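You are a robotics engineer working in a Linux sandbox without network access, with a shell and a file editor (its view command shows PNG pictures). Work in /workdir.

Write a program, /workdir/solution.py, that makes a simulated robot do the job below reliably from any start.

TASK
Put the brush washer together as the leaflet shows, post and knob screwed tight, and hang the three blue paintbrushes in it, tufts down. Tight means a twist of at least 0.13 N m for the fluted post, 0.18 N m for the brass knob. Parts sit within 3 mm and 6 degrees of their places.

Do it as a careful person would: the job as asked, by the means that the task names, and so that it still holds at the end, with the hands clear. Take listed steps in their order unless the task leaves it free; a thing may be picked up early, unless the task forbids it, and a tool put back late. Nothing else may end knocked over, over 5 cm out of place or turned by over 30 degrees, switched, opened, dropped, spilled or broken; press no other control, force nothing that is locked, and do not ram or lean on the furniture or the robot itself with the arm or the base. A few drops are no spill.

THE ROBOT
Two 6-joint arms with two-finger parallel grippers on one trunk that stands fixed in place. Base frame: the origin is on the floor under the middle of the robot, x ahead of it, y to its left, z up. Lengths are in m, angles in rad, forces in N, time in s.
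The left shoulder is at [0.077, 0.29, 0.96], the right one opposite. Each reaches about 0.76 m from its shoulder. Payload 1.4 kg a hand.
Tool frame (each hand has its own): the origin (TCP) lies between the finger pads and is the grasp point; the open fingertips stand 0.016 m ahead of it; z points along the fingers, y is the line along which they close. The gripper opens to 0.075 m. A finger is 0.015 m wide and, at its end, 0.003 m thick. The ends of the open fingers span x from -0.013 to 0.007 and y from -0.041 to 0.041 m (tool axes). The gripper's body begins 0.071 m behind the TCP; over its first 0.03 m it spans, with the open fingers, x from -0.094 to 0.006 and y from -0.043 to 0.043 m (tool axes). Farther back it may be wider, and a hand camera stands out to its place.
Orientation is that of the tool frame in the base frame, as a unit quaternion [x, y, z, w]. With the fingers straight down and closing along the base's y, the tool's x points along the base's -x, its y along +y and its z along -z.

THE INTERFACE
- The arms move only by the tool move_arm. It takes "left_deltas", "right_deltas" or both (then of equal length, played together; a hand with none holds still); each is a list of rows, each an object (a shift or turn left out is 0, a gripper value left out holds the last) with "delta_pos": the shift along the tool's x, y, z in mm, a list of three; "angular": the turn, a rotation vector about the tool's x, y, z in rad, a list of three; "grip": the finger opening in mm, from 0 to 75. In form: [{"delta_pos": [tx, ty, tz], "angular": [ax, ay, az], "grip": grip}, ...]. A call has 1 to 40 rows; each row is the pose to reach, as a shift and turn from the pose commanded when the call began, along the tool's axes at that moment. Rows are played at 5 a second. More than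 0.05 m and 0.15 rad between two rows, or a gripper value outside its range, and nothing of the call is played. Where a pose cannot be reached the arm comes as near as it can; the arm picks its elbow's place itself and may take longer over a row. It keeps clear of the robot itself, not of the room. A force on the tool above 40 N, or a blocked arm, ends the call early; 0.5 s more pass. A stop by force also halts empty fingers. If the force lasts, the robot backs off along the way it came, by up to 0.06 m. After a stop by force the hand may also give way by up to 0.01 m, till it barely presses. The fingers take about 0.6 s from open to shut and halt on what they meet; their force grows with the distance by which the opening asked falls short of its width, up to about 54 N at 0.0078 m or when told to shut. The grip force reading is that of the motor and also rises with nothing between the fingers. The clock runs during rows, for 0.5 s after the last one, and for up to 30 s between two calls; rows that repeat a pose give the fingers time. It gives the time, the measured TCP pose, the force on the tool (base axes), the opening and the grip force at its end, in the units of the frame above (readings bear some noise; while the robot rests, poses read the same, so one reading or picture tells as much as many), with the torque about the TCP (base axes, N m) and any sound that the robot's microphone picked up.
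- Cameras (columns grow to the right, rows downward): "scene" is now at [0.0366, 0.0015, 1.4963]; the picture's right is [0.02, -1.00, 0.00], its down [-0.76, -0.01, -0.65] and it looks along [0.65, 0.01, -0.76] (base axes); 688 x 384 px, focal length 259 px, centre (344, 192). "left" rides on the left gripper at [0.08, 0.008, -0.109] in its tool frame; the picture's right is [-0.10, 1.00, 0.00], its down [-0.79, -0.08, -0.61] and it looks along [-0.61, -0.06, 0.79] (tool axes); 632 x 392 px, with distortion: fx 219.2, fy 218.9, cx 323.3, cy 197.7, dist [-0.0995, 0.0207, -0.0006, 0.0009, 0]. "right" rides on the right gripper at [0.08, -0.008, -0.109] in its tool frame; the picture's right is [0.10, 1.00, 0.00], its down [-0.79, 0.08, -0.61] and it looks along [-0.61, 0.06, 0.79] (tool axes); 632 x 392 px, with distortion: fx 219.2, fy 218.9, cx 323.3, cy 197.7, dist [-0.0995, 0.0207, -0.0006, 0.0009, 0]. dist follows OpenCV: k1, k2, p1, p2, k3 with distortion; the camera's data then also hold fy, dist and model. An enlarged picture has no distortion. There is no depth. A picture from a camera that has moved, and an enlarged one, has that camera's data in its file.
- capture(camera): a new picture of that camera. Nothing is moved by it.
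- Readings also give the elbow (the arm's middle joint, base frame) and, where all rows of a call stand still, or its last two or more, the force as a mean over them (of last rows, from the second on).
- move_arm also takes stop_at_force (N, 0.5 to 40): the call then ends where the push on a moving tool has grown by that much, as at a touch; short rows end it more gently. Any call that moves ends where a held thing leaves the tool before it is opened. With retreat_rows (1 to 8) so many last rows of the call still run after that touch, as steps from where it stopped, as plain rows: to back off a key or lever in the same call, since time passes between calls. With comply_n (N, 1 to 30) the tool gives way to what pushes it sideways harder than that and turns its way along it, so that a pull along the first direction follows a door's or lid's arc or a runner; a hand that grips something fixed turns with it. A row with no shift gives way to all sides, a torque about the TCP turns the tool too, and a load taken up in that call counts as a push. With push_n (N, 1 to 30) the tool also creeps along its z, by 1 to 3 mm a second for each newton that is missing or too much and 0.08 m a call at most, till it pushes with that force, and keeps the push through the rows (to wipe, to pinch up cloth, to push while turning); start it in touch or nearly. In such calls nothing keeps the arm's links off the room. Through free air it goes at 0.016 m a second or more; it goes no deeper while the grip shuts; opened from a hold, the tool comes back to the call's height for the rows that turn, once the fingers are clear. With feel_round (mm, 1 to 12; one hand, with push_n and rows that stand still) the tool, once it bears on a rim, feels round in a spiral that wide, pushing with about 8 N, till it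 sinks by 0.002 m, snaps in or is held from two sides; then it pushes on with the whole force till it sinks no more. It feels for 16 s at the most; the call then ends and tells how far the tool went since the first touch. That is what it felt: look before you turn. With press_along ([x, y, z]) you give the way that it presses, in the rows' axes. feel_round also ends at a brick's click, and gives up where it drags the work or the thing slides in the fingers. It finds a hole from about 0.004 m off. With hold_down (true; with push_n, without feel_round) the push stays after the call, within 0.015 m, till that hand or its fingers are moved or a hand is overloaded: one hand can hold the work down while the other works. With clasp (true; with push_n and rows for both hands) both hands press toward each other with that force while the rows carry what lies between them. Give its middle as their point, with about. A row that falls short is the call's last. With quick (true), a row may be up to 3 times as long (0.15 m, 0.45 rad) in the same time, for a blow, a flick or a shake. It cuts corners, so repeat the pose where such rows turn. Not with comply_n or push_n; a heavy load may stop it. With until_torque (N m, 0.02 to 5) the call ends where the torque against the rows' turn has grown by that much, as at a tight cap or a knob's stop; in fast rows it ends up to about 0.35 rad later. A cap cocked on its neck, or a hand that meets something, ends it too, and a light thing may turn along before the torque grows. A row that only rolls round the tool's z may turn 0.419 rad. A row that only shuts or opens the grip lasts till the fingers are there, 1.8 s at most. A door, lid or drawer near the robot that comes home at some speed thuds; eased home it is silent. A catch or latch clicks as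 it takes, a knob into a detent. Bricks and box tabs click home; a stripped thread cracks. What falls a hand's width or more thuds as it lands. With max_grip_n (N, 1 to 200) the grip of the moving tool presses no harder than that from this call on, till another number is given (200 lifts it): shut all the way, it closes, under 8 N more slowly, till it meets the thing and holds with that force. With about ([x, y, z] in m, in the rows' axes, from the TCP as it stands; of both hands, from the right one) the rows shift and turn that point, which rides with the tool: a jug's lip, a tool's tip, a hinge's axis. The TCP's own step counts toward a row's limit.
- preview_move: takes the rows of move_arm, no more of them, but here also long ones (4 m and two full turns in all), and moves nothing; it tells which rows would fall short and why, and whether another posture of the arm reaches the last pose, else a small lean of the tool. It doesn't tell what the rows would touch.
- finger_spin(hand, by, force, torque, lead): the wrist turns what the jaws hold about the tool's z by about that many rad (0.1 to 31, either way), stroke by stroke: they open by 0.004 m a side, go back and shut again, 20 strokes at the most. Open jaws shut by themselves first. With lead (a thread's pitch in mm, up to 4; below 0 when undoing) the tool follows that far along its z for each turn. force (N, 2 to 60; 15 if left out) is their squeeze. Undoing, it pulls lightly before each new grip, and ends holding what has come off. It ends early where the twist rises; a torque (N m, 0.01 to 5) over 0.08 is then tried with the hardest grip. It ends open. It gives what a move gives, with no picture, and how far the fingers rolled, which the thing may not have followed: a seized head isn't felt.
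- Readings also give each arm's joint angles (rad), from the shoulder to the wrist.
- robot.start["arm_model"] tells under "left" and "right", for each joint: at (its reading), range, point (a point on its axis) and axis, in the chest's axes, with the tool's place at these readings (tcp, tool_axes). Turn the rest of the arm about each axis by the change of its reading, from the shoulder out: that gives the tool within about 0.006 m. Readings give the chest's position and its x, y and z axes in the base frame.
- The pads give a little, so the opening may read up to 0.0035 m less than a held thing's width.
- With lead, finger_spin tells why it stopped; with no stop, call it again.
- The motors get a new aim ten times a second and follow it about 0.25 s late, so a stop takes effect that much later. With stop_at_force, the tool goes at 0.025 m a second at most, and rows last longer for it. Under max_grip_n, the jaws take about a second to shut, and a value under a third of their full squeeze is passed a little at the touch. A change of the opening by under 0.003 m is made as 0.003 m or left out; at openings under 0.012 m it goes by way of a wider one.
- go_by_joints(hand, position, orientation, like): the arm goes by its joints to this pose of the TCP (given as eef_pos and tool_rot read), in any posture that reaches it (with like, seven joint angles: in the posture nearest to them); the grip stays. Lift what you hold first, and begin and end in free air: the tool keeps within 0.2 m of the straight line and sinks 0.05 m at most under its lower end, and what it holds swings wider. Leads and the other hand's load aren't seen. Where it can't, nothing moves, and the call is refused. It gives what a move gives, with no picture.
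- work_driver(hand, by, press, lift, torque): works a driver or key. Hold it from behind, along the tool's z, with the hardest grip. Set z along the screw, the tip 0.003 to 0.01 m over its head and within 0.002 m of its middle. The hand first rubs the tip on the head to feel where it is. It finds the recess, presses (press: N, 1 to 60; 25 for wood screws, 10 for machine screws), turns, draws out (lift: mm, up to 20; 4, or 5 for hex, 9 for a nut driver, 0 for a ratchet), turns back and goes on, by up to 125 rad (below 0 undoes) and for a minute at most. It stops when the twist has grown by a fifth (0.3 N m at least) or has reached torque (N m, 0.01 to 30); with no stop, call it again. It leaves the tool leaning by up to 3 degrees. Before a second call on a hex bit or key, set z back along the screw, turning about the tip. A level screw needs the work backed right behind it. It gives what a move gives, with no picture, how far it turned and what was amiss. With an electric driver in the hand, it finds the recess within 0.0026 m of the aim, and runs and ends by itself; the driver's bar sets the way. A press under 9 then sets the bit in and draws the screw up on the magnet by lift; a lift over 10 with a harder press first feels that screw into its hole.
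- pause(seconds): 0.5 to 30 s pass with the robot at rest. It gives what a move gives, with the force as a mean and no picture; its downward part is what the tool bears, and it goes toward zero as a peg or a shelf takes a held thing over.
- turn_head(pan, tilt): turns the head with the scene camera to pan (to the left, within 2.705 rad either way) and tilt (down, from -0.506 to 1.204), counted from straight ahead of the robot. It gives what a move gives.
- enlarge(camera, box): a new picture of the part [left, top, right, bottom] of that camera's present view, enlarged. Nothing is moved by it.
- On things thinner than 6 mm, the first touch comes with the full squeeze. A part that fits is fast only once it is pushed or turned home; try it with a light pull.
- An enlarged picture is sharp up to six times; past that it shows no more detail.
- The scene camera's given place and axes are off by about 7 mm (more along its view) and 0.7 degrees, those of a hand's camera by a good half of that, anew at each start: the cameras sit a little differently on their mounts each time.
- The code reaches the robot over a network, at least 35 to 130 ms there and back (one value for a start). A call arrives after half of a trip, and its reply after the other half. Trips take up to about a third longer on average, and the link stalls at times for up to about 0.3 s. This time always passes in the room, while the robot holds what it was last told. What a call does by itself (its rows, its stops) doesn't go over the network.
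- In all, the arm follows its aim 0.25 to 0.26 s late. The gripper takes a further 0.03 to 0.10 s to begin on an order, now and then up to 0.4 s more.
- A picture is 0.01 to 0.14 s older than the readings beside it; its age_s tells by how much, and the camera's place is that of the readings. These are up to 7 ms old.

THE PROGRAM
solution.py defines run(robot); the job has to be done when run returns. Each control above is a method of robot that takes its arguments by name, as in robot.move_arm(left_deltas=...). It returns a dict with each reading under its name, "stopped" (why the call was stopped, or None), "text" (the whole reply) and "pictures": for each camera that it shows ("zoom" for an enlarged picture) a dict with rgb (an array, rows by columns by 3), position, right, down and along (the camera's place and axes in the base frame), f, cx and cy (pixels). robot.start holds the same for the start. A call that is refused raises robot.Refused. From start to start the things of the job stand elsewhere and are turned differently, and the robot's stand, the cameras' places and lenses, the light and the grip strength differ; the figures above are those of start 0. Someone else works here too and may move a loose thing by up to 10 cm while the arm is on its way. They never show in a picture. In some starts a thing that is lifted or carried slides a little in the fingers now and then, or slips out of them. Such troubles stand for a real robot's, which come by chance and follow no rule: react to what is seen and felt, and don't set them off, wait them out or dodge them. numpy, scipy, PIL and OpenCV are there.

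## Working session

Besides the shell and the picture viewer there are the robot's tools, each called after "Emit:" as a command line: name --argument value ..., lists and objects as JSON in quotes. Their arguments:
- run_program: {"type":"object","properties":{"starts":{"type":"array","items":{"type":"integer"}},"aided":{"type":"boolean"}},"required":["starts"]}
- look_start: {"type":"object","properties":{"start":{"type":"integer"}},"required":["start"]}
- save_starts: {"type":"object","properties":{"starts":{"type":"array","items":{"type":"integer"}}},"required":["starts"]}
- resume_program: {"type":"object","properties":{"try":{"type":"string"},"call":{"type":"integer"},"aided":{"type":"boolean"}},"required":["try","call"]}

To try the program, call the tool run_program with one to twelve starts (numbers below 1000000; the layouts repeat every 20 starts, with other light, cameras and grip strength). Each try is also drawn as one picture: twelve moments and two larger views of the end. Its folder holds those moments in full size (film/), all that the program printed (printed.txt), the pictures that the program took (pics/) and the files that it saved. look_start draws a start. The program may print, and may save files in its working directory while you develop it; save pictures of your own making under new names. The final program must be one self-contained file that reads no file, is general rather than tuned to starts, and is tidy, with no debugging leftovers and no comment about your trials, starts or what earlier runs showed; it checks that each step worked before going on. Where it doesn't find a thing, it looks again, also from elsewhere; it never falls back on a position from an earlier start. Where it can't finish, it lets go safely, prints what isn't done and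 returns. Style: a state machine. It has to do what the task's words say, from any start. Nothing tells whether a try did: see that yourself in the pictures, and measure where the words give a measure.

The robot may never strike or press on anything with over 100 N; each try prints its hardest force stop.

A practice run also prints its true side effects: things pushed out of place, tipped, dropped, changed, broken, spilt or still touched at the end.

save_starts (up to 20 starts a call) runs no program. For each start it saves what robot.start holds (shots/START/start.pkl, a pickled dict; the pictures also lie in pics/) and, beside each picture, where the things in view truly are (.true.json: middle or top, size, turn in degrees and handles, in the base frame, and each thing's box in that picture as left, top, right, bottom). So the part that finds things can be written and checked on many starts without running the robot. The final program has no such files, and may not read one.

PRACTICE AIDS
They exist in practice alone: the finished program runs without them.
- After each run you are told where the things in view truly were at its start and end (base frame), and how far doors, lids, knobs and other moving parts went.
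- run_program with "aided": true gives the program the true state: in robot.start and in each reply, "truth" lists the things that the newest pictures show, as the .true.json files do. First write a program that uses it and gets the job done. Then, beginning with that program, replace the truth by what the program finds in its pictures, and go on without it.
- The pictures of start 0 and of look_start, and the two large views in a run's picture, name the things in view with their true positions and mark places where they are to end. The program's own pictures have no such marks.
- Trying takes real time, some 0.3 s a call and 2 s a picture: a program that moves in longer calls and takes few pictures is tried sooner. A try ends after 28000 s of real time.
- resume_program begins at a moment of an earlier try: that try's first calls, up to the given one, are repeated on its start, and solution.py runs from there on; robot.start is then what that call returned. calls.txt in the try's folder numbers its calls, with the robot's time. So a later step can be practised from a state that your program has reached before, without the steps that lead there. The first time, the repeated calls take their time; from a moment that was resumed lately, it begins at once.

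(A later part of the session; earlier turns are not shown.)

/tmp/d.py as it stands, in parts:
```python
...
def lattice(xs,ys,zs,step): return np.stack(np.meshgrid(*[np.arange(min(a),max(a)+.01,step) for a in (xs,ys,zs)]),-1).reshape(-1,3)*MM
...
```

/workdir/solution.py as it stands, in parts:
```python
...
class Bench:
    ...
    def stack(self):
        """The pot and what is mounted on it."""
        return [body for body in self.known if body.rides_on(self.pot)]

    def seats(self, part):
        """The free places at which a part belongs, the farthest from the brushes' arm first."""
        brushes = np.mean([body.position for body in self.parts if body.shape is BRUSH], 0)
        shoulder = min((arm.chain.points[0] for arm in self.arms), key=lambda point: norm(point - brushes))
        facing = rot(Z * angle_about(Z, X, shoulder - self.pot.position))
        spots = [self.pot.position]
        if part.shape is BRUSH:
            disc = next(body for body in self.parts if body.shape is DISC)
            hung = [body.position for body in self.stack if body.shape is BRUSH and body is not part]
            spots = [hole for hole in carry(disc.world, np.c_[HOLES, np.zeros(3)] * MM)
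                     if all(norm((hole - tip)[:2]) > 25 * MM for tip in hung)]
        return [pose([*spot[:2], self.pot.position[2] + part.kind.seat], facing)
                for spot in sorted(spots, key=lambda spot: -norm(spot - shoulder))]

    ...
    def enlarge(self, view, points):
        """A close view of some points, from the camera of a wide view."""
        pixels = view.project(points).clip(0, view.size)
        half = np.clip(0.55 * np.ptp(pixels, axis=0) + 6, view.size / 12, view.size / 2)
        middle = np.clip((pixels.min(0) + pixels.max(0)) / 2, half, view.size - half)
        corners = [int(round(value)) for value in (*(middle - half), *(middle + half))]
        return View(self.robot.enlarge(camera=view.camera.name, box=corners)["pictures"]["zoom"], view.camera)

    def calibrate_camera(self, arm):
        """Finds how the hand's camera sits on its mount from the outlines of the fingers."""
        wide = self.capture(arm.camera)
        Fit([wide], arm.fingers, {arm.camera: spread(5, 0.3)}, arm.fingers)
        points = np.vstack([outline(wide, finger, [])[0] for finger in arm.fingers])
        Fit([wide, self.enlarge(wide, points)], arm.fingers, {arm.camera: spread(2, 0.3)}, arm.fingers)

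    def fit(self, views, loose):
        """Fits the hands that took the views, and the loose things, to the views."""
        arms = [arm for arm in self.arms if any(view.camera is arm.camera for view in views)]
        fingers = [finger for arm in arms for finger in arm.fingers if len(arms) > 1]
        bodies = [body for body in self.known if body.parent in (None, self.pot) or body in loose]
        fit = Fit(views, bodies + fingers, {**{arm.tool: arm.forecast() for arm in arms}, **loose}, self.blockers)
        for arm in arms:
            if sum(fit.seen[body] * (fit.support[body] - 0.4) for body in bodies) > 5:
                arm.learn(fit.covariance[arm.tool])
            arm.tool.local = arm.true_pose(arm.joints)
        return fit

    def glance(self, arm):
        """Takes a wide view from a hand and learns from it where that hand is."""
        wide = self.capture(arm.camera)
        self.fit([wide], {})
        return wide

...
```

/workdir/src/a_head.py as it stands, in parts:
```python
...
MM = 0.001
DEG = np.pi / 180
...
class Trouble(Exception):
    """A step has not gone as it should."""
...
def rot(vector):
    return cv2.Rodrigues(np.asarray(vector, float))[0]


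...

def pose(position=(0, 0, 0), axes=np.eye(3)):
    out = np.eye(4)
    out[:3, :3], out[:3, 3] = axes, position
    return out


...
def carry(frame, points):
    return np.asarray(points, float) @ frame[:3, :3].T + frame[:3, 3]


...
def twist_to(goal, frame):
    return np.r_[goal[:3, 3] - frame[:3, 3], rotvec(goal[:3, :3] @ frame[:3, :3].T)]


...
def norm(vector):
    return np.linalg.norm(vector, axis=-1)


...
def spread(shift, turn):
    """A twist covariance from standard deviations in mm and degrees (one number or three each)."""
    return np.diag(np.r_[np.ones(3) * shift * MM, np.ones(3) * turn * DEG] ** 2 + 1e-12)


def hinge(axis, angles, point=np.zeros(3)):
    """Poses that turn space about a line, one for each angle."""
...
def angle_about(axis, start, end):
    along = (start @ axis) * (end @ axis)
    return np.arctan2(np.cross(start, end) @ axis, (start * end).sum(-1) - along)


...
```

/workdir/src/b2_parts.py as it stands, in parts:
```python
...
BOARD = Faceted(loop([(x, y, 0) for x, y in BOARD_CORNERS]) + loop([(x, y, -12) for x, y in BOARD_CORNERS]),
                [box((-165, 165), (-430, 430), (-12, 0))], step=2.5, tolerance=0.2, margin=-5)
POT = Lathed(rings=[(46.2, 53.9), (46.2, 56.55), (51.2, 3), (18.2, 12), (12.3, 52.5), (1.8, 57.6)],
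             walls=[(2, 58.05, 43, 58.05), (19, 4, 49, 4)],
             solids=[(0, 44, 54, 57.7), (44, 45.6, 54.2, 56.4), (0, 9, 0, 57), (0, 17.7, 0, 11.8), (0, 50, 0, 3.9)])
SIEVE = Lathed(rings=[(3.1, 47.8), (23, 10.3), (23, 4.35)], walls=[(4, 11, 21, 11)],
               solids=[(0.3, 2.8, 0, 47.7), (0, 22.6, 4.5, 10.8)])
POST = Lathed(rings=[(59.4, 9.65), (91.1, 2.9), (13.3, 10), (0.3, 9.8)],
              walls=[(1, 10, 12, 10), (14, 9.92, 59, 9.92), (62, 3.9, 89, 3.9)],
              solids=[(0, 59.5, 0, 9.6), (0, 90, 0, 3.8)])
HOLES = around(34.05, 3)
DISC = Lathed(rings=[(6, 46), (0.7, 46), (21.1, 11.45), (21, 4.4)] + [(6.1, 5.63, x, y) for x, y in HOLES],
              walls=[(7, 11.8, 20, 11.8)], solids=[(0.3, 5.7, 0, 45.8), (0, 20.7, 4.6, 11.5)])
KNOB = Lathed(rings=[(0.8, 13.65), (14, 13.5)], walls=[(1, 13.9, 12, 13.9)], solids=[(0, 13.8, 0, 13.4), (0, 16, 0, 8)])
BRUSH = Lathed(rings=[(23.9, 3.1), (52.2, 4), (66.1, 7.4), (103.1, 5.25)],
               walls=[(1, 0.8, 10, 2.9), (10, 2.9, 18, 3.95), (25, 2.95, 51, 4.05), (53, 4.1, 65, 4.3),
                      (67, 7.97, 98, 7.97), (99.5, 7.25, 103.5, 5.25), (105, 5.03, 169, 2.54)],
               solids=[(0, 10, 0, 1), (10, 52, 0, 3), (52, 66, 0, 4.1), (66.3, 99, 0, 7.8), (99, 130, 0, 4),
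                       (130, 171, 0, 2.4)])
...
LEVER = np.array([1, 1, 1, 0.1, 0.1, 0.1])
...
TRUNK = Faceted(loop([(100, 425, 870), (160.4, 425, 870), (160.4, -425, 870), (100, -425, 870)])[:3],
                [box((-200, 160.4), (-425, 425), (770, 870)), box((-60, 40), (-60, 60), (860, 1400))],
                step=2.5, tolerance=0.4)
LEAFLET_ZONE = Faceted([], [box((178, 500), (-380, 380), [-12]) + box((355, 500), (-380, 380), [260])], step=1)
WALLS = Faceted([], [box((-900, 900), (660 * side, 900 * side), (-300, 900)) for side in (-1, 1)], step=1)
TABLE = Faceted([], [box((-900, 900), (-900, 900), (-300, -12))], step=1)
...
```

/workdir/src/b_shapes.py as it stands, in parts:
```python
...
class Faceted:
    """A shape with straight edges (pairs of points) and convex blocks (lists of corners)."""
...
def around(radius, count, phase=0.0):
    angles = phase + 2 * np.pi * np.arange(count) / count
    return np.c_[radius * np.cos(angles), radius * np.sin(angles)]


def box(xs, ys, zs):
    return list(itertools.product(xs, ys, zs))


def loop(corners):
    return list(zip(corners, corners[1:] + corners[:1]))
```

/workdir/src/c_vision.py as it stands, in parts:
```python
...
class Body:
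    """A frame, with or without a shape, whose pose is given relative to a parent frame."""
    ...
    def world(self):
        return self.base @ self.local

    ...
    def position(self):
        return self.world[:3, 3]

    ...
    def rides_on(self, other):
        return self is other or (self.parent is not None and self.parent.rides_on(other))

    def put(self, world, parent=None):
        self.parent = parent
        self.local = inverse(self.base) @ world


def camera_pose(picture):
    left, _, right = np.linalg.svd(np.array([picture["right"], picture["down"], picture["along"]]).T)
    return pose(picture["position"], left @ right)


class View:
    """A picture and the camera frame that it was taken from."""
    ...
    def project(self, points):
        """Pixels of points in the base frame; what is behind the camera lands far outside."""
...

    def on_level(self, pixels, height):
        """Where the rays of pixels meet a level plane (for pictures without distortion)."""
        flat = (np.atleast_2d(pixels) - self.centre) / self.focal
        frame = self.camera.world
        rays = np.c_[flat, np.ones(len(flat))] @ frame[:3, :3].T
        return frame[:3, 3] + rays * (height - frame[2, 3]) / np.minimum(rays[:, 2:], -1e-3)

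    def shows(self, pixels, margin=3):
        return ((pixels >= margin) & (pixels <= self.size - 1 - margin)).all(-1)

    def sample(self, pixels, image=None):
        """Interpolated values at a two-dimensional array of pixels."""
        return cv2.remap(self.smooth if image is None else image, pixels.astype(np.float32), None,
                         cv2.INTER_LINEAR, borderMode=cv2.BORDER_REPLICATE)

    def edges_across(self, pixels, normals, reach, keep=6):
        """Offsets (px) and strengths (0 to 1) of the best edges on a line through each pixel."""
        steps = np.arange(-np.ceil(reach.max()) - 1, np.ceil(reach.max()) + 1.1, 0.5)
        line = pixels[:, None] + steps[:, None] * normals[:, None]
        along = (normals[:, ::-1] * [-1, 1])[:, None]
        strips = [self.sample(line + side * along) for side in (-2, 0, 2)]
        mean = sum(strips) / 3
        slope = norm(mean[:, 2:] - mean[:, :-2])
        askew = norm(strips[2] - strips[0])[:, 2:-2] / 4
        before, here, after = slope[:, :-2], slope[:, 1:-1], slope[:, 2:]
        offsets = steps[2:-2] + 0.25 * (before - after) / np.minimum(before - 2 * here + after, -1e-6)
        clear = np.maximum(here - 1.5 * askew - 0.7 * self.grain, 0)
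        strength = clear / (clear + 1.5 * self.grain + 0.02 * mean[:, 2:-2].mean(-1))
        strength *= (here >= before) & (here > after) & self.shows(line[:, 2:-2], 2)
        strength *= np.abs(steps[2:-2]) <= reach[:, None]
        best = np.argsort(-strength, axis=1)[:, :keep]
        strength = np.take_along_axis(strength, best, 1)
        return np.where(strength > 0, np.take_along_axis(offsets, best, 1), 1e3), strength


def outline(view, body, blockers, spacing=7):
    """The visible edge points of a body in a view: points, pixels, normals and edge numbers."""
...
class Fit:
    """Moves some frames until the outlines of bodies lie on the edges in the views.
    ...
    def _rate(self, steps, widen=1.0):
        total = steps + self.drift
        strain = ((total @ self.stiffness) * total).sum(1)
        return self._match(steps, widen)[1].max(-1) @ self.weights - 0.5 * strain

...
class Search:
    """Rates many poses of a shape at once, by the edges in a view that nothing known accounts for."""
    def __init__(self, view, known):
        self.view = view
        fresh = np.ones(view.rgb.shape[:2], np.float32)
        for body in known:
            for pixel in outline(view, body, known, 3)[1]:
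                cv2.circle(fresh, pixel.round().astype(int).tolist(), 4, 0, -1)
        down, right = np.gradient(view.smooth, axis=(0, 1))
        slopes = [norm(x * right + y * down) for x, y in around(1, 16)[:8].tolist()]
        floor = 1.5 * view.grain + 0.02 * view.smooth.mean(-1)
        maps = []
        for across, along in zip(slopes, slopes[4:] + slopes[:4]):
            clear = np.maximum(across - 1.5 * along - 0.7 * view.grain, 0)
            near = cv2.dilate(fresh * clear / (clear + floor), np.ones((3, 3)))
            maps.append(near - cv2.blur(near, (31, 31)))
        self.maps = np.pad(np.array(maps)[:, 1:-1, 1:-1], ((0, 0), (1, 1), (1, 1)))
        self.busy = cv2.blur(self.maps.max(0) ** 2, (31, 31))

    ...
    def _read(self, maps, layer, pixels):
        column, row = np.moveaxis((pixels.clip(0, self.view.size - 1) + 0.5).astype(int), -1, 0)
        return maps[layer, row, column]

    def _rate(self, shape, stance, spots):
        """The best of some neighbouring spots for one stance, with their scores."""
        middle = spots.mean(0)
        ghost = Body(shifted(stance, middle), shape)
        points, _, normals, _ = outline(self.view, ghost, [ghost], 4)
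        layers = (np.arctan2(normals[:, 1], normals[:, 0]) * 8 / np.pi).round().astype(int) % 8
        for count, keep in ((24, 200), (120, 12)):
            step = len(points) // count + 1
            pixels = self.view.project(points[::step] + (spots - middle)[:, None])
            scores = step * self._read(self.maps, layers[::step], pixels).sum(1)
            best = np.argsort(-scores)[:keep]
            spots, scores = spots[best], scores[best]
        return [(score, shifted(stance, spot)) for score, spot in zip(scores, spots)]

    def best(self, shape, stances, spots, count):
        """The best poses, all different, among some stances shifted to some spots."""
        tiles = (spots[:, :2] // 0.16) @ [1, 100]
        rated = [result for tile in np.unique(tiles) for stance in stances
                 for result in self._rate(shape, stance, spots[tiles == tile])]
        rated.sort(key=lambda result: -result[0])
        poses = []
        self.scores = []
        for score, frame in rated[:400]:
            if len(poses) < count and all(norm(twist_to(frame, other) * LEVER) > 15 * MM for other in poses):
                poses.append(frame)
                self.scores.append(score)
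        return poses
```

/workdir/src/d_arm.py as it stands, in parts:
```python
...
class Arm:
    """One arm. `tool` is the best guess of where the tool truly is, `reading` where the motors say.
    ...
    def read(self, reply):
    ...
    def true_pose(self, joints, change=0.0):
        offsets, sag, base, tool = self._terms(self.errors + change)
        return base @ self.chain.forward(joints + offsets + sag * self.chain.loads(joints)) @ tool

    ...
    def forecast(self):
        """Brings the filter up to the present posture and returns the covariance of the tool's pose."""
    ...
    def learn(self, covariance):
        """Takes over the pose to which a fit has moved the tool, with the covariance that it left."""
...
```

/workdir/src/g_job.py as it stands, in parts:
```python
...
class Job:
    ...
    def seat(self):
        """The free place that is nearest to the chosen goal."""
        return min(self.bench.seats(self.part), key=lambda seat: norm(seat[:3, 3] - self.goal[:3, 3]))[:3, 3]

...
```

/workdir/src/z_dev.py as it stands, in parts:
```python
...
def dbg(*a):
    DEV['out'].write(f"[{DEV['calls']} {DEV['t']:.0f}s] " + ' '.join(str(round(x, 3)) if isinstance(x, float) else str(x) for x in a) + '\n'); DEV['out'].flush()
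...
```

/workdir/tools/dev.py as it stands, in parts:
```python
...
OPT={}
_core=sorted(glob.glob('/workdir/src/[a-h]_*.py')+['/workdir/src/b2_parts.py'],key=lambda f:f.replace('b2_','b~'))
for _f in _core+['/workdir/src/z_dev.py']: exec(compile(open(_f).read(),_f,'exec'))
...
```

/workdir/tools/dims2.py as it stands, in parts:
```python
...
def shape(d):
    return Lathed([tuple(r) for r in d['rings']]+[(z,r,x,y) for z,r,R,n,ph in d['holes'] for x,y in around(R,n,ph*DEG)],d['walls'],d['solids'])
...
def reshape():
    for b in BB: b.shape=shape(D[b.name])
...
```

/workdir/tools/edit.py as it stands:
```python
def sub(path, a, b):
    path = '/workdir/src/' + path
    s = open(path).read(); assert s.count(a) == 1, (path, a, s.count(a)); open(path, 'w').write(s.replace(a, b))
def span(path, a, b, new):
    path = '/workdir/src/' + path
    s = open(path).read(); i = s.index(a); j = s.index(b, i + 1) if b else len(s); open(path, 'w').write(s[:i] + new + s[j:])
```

```bash
cd /workdir && python3 - <<'E'
exec(open('tools/edit.py').read())
span('b2_parts.py','TRUNK = ','LEAFLET_ZONE','''TRUNK = Faceted(loop([(-40, 424.5, 870), (160, 424.5, 870), (160, -424.5, 870), (-40, -424.5, 870)])[:3],
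                [box((-200, 160), (-424.5, 424.5), (770, 870)), box((-60, 40), (-60, 60), (870, 1250))],
                step=2.5, tolerance=0.4)
''')
span('b2_parts.py','Kind = ',None,'''# Colour tests: weights for the logarithm of a colour over the board's, and the sum that must be passed.
ANY, LIGHT, DARK = ((0, 0, 0), -1), ((1, 1, 1), -0.9), ((-1, -1, -1), 1.3)
GREY, BRASS, BLUE = ((-1, 0, 1), -0.3), ((1, 0, -1), 0.55), ((-1, 0, 1), 0.3)

# A kind of part shows its `tint` within `spot` of the point `mark` on its axis. It is gripped above
# `waist`, where it has its `width`. Its foot meets the stack at the height `entry` and ends at `seat`.
Kind = collections.namedtuple("Kind", "name shape tint torque mark spot waist width entry seat")
KINDS = [Kind(name, shape, tint, torque, *np.multiply(sizes, MM)) for name, shape, tint, torque, sizes in (
    ("pot", POT, ANY, None, (25, 30, 0, 116, 0, 0)),
    ("sieve", SIEVE, LIGHT, None, (3, 20, 3, 22, 51, 18)),
    ("post", POST, GREY, 0.13, (45, 4, 27, 20, 51, 41)),
    ("disc", DISC, DARK, None, (6, 17, 6, 23.5, 132, 101)),
    ("knob", KNOB, BRASS, 0.18, (8, 7, 0.5, 28, 132, 122)),
    *[("brush", BRUSH, BLUE, None, (115, 1.5, 73, 16, 107, 41))] * 3)]

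''')
sub('b_shapes.py','def loop(corners)','''def lattice(xs, ys, zs, step):
    """Points (in m) that fill a box (in mm)."""
    ticks = [np.arange(min(span), max(span) + 0.01, step) for span in (xs, ys, zs)]
    return np.stack(np.meshgrid(*ticks), -1).reshape(-1, 3) * MM


def loop(corners)''')
sub('a_head.py','''def pose(position=(0, 0, 0), axes=np.eye(3)):
    out = np.eye(4)
    out[:3, :3], out[:3, 3] = axes, position
''','''def pose(position=(0, 0, 0), axes=np.eye(3)):
    """One pose, or one for each of many positions."""
    out = np.zeros((*np.shape(position)[:-1], 4, 4))
    out[..., :3, :3], out[..., :3, 3], out[..., 3, 3] = axes, position, 1
''')
span('c_vision.py','    def on_level','    def shows','')
span('c_vision.py','    def sample','    def edges_across','''    def sample(self, pixels):
        """Interpolated colours at a two-dimensional array of pixels."""
        return cv2.remap(self.smooth, pixels.astype(np.float32), None, cv2.INTER_LINEAR,
                         borderMode=cv2.BORDER_REPLICATE)

    def cells(self, points):
        """The rows and columns of points; what lies outside the picture lands on its border."""
        pixels = (self.project(points).clip(0, self.size - 1) + 0.5).astype(int)
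        return pixels[..., 1], pixels[..., 0]

''')
span('c_vision.py','        self.busy = ','    def _rate(self, shape','''
    def lively(self, spots, count=15000):
        """Those spots in view, at most so many, that have the most edges round them."""
        spots = spots[self.view.shows(self.view.project(spots))]
        busy = cv2.blur(self.maps.max(0) ** 2, (31, 31))
        return spots[np.argsort(-busy[self.view.cells(spots)])[:count]]

''')
sub('c_vision.py','''            pixels = self.view.project(points[::step] + (spots - middle)[:, None])
            scores = step * self._read(self.maps, layers[::step], pixels).sum(1)
''','''            rows, columns = self.view.cells(points[::step] + (spots - middle)[:, None])
            scores = step * self.maps[layers[::step], rows, columns].sum(1)
''')
span('c_vision.py','        poses = []\n',None,'''        poses = []
        for _, frame in rated[:400]:
            if len(poses) < count and all(norm(twist_to(frame, other) * LEVER) > 9 * MM for other in poses):
                poses.append(frame)
        return poses


''')
E
cat > src/e_bench.py <<'E'

# ---------------------------------------------------------------------------------------------
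# The bench: what is known about the things, and the looks that keep it up to date
# ---------------------------------------------------------------------------------------------

SPINS = hinge(Z, np.arange(36) * 10 * DEG)
ON_BOARD = spread((2, 2, 0.05), 0.05)
AT_REST = spread((2.5, 2.5, 0.3), (0.3, 0.3, 3))
ON_SEAT = spread((0.5, 0.5, 2), 2)
ANYHOW = spread(3, 5)


class Part(Body):
    def __init__(self, kind):
        super().__init__(np.eye(4), kind.shape, name=kind.name)
        self.kind, self.done = kind, False

    def stances(self, tilt):
        """The poses about the part's mark that have its axis tilted so, and the mark's height at rest."""
        step = min(3 * MM / (0.35 * self.shape.height), 10 * DEG)
        turns = hinge(Z, np.linspace(0, 2 * np.pi, 1 + int(2 * np.pi * np.sin(tilt) / step), endpoint=False))
        stances = turns @ hinge(Y, tilt) @ pose(-self.kind.mark * Z)
        return stances, -carry(stances[0], self.shape.skin)[:, 2].min()


class Bench:
    def __init__(self, robot):
        self.robot = robot
        self.arms = [Arm(robot, side) for side in ("left", "right")]
        self.head = Body(np.eye(4), name="scene")
        self.pot, *self.parts = (Part(kind) for kind in KINDS)
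        self.disc, self.brushes = self.parts[2], self.parts[4:]
        self.trunk, self.board = Body(np.eye(4), TRUNK, name="trunk"), Body(np.eye(4), BOARD, name="board")
        self.fixtures = [self.trunk, *(Body(np.eye(4), shape, self.board) for shape in (LEAFLET_ZONE, WALLS))]
        self.table, self.rests = Body(np.eye(4), TABLE, self.board), []
        self.known = []

    def other(self, arm):
        return self.arms[arm is self.arms[0]]

    def load(self, arm):
        return next((part for part in self.known if part.parent is arm.tool), None)

    def forget(self, part):
        part.put(part.world)
        part.done = False
        self.known = [body for body in self.known if not body.rides_on(part)]

    def admit(self, part):
        self.known += [body for body in (self.pot, *self.parts) if body.rides_on(part)]

    @property
    def ground(self):
        return [self.board, self.table, *self.rests]

    @property
    def stack(self):
        """The pot and what is mounted on it."""
        return [body for body in self.known if body.rides_on(self.pot)]

    @property
    def blockers(self):
        hands = [body for arm in self.arms for body in (arm.tool, *arm.fingers)]
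        return [self.board, self.trunk, *self.known, *hands]

    def seats(self, part):
        """The free places at which a part belongs, the farthest from the brushes' arm first."""
        brushes = np.mean([brush.position for brush in self.brushes], 0)
        shoulder = min((arm.shoulder for arm in self.arms), key=lambda point: norm(point - brushes))
        facing = rot(Z * angle_about(Z, X, shoulder - self.pot.position))
        spots = [self.pot.position]
        if part in self.brushes:
            hung = [brush.position for brush in self.brushes if brush.parent is self.pot and brush is not part]
            spots = [hole for hole in carry(self.disc.world, np.c_[HOLES, np.zeros(3)] * MM)
                     if all(norm((hole - tip)[:2]) > 25 * MM for tip in hung)]
        return [pose([*spot[:2], self.pot.position[2] + part.kind.seat], facing)
                for spot in sorted(spots, key=lambda spot: -norm(spot - shoulder))]

    def seat_near(self, part, point):
        return min((seat[:3, 3] for seat in self.seats(part)), key=lambda spot: norm(spot - point))

    def off_seat(self, part):
        """How far the middle of a part lies from where it belongs."""
        half = part.shape.height / 2 * Z
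        return carry(part.world, half) - half - self.seat_near(part, part.position)

    def capture(self, camera):
        return View(self.robot.capture(camera=camera.name)["pictures"][camera.name], camera)

    def _detail(self, camera, low, high):
        corners = [int(round(value)) for value in (*low, *high)]
        return self.robot.enlarge(camera=camera.name, box=corners)["pictures"]["zoom"]

    def enlarge(self, wide, points):
        """A close view of some points, from the camera of a wide view."""
        pixels = wide.project(points).clip(0, wide.size)
        half = np.clip(0.55 * np.ptp(pixels, axis=0) + 6, wide.size / 12, wide.size / 2)
        middle = np.clip((pixels.min(0) + pixels.max(0)) / 2, half, wide.size - half)
        return View(self._detail(wide.camera, middle - half, middle + half), wide.camera)

    def overview(self):
        """One sharp view of the board and what is round it, pieced together from enlarged ones."""
        wide = self.capture(self.head)
        pixels = wide.project(carry(self.board.world, np.array(box((-200, 230), (-520, 520), (0, 90))) * MM))
        tile = wide.size // 4
        counts = np.ceil(np.ptp(pixels, axis=0) / tile).astype(int).clip(1, 4)
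        first = ((pixels.min(0) + pixels.max(0) - counts * tile) // 2).clip(0, wide.size - counts * tile)
        rows = [[self._detail(self.head, first + tile * (column, row), first + tile * (column + 1, row + 1))
                 for column in range(counts[0])] for row in range(counts[1])]
        rgb = np.vstack([np.hstack([piece["rgb"] for piece in row]) for row in rows])
        return View({**rows[0][0], "rgb": rgb}, self.head)

    def find_board(self, pan, tilt):
        """Finds the board, and sets the head's camera right by it and by the robot's own trunk."""
        self.robot.turn_head(pan=pan, tilt=tilt)
        picture = self.robot.capture(camera="scene")["pictures"]["scene"]
        self.head.local = camera_pose(picture)
        wide, pair = View(picture, self.head), [self.board, self.trunk]
        stances, spots = hinge(Z, np.arange(-25, 26) * DEG), lattice((250, 650), (-250, 250), [BOARD_TOP], 6)
        for self.board.local in Search(wide, []).best(BOARD, stances, spots, 1):
            loose = {self.head: spread(10, 0.8), self.board: spread((12, 12, 1), (0.02, 0.02, 1))}
            if Fit([wide], pair, loose, pair).support[self.board] > 0.6:
                overview = self.overview()
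                Fit([wide, overview], pair, {frame: covariance / 4 for frame, covariance in loose.items()}, pair)
                return overview
        return None

    def _tinted(self, view, kind, spots):
        """Those spots at which a view shows the colour of a kind of part."""
        ground = carry(self.board.world, lattice((-150, 150), (-410, 410), [0], 10))
        ground = ground[view.shows(view.project(ground))]
        shades = np.log(view.smooth + 1) @ kind.tint[0]
        shades -= np.median(shades[view.cells(ground)] if len(ground) else shades)
        ring = around(kind.spot, 5) @ view.camera.world[:3, :2].T
        return spots[np.median(shades[view.cells(spots[:, None] + ring)], 1) > kind.tint[1]]

    def find(self, part, view, tilts, rise=0.0):
        """Searches a view for a part whose axis has one of some tilts; admits it if it is there."""
        search, starts = Search(view, self.blockers), []
        for tilt in tilts:
            stances, height = part.stances(tilt * DEG)
            spots = carry(self.board.world, lattice((-200, 260), (-620, 620), [(height + rise) / MM], 2))
            starts += search.best(part.shape, stances, search.lively(self._tinted(view, part.kind, spots)), 4)
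        if len(tilts) > 1 and part is not self.pot:
            starts += self.seats(part)
        self.admit(part)
        if self.choose_pose([view], part, starts, ANYHOW if len(tilts) > 1 else AT_REST) < 0.55:
            self.forget(part)
        elif self.disc.rides_on(part):
            self.find_holes([view])
        return part in self.known

    def find_holes(self, views):
        self.choose_pose(views, self.disc, self.disc.local @ SPINS[:12], spread(0.3, (0.1, 0.1, 5)))

    def choose_pose(self, views, body, starts, covariance):
        """Fits a body from several poses, keeps the best and returns its support; ties go to the first."""
        results = [(0.0, 0.0, body.local)]
        for number, body.local in enumerate(starts):
            fit = Fit(views, [body], {body: covariance}, self.blockers, rounds=(1, 0.3, 0))
            full = sum(len(outline(view, body, [body])[0]) for view in views)
            support = fit.support[body] * min(1, fit.seen[body] / (0.4 * full + 1))
            results.append((fit.merit[body] + 2 * (number == 0), support, body.local))
        dbg('   choose', body.name, ' '.join(f'{r[0]:.0f}/{r[1]:.2f}' for r in results[1:]))
        _, support, body.local = max(results, key=lambda result: result[0])
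        return support

    def calibrate_camera(self, arm):
        """Finds how the hand's camera sits on its mount from the outlines of the fingers."""
        wide = self.capture(arm.camera)
        Fit([wide], arm.fingers, {arm.camera: spread(5, 0.3)}, arm.fingers)
        points = np.vstack([outline(wide, finger, [])[0] for finger in arm.fingers])
        Fit([wide, self.enlarge(wide, points)], arm.fingers, {arm.camera: spread(2, 0.3)}, arm.fingers)

    def fit(self, views, loose):
        """Fits the hands that took the views, and the loose things, to the views."""
        arms = [arm for arm in self.arms if any(view.camera is arm.camera for view in views)]
        fingers = [finger for arm in arms for finger in arm.fingers if len(arms) > 1]
        bodies = [self.board] + [body for body in self.known if body.parent in (None, self.pot) or body in loose]
        fit = Fit(views, bodies + fingers, {**{arm.tool: arm.forecast() for arm in arms}, **loose}, self.blockers)
        for arm in arms:
            if sum(fit.seen[body] * (fit.support[body] - 0.4) for body in bodies) > 5:
                arm.learn(fit.covariance[arm.tool])
            arm.tool.local = arm.true_pose(arm.joints)
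        return fit

    def glance(self, arm):
        """Takes a wide view from a hand and learns from it where that hand is."""
        wide = self.capture(arm.camera)
        self.fit([wide], {})
        return wide

    def views(self, arms, focus):
        """A wide view from each of some hands, and then a close view of some points from each."""
        wides = [self.glance(arm) for arm in arms]
        return wides + [self.enlarge(wide, focus) for wide in wides]

    def measure(self, views, loose):
        """Measures loose things in some views; one that is not there is given up as lost."""
        fit = self.fit(views, loose)
        for part in loose:
            if fit.seen[part] > 12 and fit.support[part] < 0.38:
                self.forget(part)
                raise Trouble(f"the {part.name} is not where it was")

E
```

```text
(no output)
```

```bash
cd /workdir && wc -l src/[a-g]*.py && tail -70 src/c_vision.py && tail -22 src/b2_parts.py && tail -5 src/e_bench.py
```

```text
  106 src/a_head.py
   73 src/b2_parts.py
  115 src/b_shapes.py
  272 src/c_vision.py
  216 src/d_arm.py
   37 src/e1.py
   45 src/e2.py
   43 src/e3.py
  205 src/e_bench.py
   65 src/explib.py
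  132 src/f_plan.py
  274 src/g_job.py
 1583 total

    def _polish(self, step):
        for widen in (3, 2.5, 2, 2, 1.5, 1.5, 1, 1, 1):
            step = step + np.linalg.solve(*self._normal_equations(step, widen))
        return step

    def _report(self, step):
        covariance = np.linalg.inv(self._normal_equations(step, 1)[0])
        for k, frame in enumerate(self.frames):
            self.covariance[frame] = covariance[6 * k:6 * k + 6, 6 * k:6 * k + 6]
        agreement = self._match(step)[1].max(1)
        for number, body in enumerate(self.bodies):
            own = agreement[self.owners == number]
            self.seen[body], self.merit[body] = len(own), float((own - 0.15).sum())
            self.support[body] = float((own > 0.12).sum() / max(len(own), 1))



class Search:
    """Rates many poses of a shape at once, by the edges in a view that nothing known accounts for."""

    def __init__(self, view, known):
        self.view = view
        fresh = np.ones(view.rgb.shape[:2], np.float32)
        for body in known:
            for pixel in outline(view, body, known, 3)[1]:
                cv2.circle(fresh, pixel.round().astype(int).tolist(), 4, 0, -1)
        down, right = np.gradient(view.smooth, axis=(0, 1))
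        slopes = [norm(x * right + y * down) for x, y in around(1, 16)[:8].tolist()]
        floor = 1.5 * view.grain + 0.02 * view.smooth.mean(-1)
        maps = []
        for across, along in zip(slopes, slopes[4:] + slopes[:4]):
            clear = np.maximum(across - 1.5 * along - 0.7 * view.grain, 0)
            near = cv2.dilate(fresh * clear / (clear + floor), np.ones((3, 3)))
            maps.append(near - cv2.blur(near, (31, 31)))
        self.maps = np.pad(np.array(maps)[:, 1:-1, 1:-1], ((0, 0), (1, 1), (1, 1)))

    def lively(self, spots, count=15000):
        """Those spots in view, at most so many, that have the most edges round them."""
        spots = spots[self.view.shows(self.view.project(spots))]
        busy = cv2.blur(self.maps.max(0) ** 2, (31, 31))
        return spots[np.argsort(-busy[self.view.cells(spots)])[:count]]

    def _rate(self, shape, stance, spots):
        """The best of some neighbouring spots for one stance, with their scores."""
        middle = spots.mean(0)
        ghost = Body(shifted(stance, middle), shape)
        points, _, normals, _ = outline(self.view, ghost, [ghost], 4)
        layers = (np.arctan2(normals[:, 1], normals[:, 0]) * 8 / np.pi).round().astype(int) % 8
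        for count, keep in ((24, 200), (120, 12)):
            step = len(points) // count + 1
            rows, columns = self.view.cells(points[::step] + (spots - middle)[:, None])
            scores = step * self.maps[layers[::step], rows, columns].sum(1)
            best = np.argsort(-scores)[:keep]
            spots, scores = spots[best], scores[best]
        return [(score, shifted(stance, spot)) for score, spot in zip(scores, spots)]

    def best(self, shape, stances, spots, count):
        """The best poses, all different, among some stances shifted to some spots."""
        tiles = (spots[:, :2] // 0.16) @ [1, 100]
        rated = [result for tile in np.unique(tiles) for stance in stances
                 for result in self._rate(shape, stance, spots[tiles == tile])]
        rated.sort(key=lambda result: -result[0])
        poses = []
        for _, frame in rated[:400]:
            if len(poses) < count and all(norm(twist_to(frame, other) * LEVER) > 9 * MM for other in poses):
                poses.append(frame)
        return poses


                [box((-200, 160), (-424.5, 424.5), (770, 870)), box((-60, 40), (-60, 60), (870, 1250))],
                step=2.5, tolerance=0.4)
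LEAFLET_ZONE = Faceted([], [box((178, 500), (-380, 380), [-12]) + box((355, 500), (-380, 380), [260])], step=1)
WALLS = Faceted([], [box((-900, 900), (660 * side, 900 * side), (-300, 900)) for side in (-1, 1)], step=1)
TABLE = Faceted([], [box((-900, 900), (-900, 900), (-300, -12))], step=1)
REST = Lathed(rings=[], walls=[], solids=[(0, 15, 0, 8)])

# Colour tests: weights for the logarithm of a colour over the board's, and the sum that must be passed.
ANY, LIGHT, DARK = ((0, 0, 0), -1), ((1, 1, 1), -0.9), ((-1, -1, -1), 1.3)
GREY, BRASS, BLUE = ((-1, 0, 1), -0.3), ((1, 0, -1), 0.55), ((-1, 0, 1), 0.3)

# A kind of part shows its `tint` within `spot` of the point `mark` on its axis. It is gripped above
# `waist`, where it has its `width`. Its foot meets the stack at the height `entry` and ends at `seat`.
Kind = collections.namedtuple("Kind", "name shape tint torque mark spot waist width entry seat")
KINDS = [Kind(name, shape, tint, torque, *np.multiply(sizes, MM)) for name, shape, tint, torque, sizes in (
    ("pot", POT, ANY, None, (25, 30, 0, 116, 0, 0)),
    ("sieve", SIEVE, LIGHT, None, (3, 20, 3, 22, 51, 18)),
    ("post", POST, GREY, 0.13, (45, 4, 27, 20, 51, 41)),
    ("disc", DISC, DARK, None, (6, 17, 6, 23.5, 132, 101)),
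    ("knob", KNOB, BRASS, 0.18, (8, 7, 0.5, 28, 132, 122)),
    *[("brush", BRUSH, BLUE, None, (115, 1.5, 73, 16, 107, 41))] * 3)]

        for part in loose:
            if fit.seen[part] > 12 and fit.support[part] < 0.38:
                self.forget(part)
                raise Trouble(f"the {part.name} is not where it was")
```

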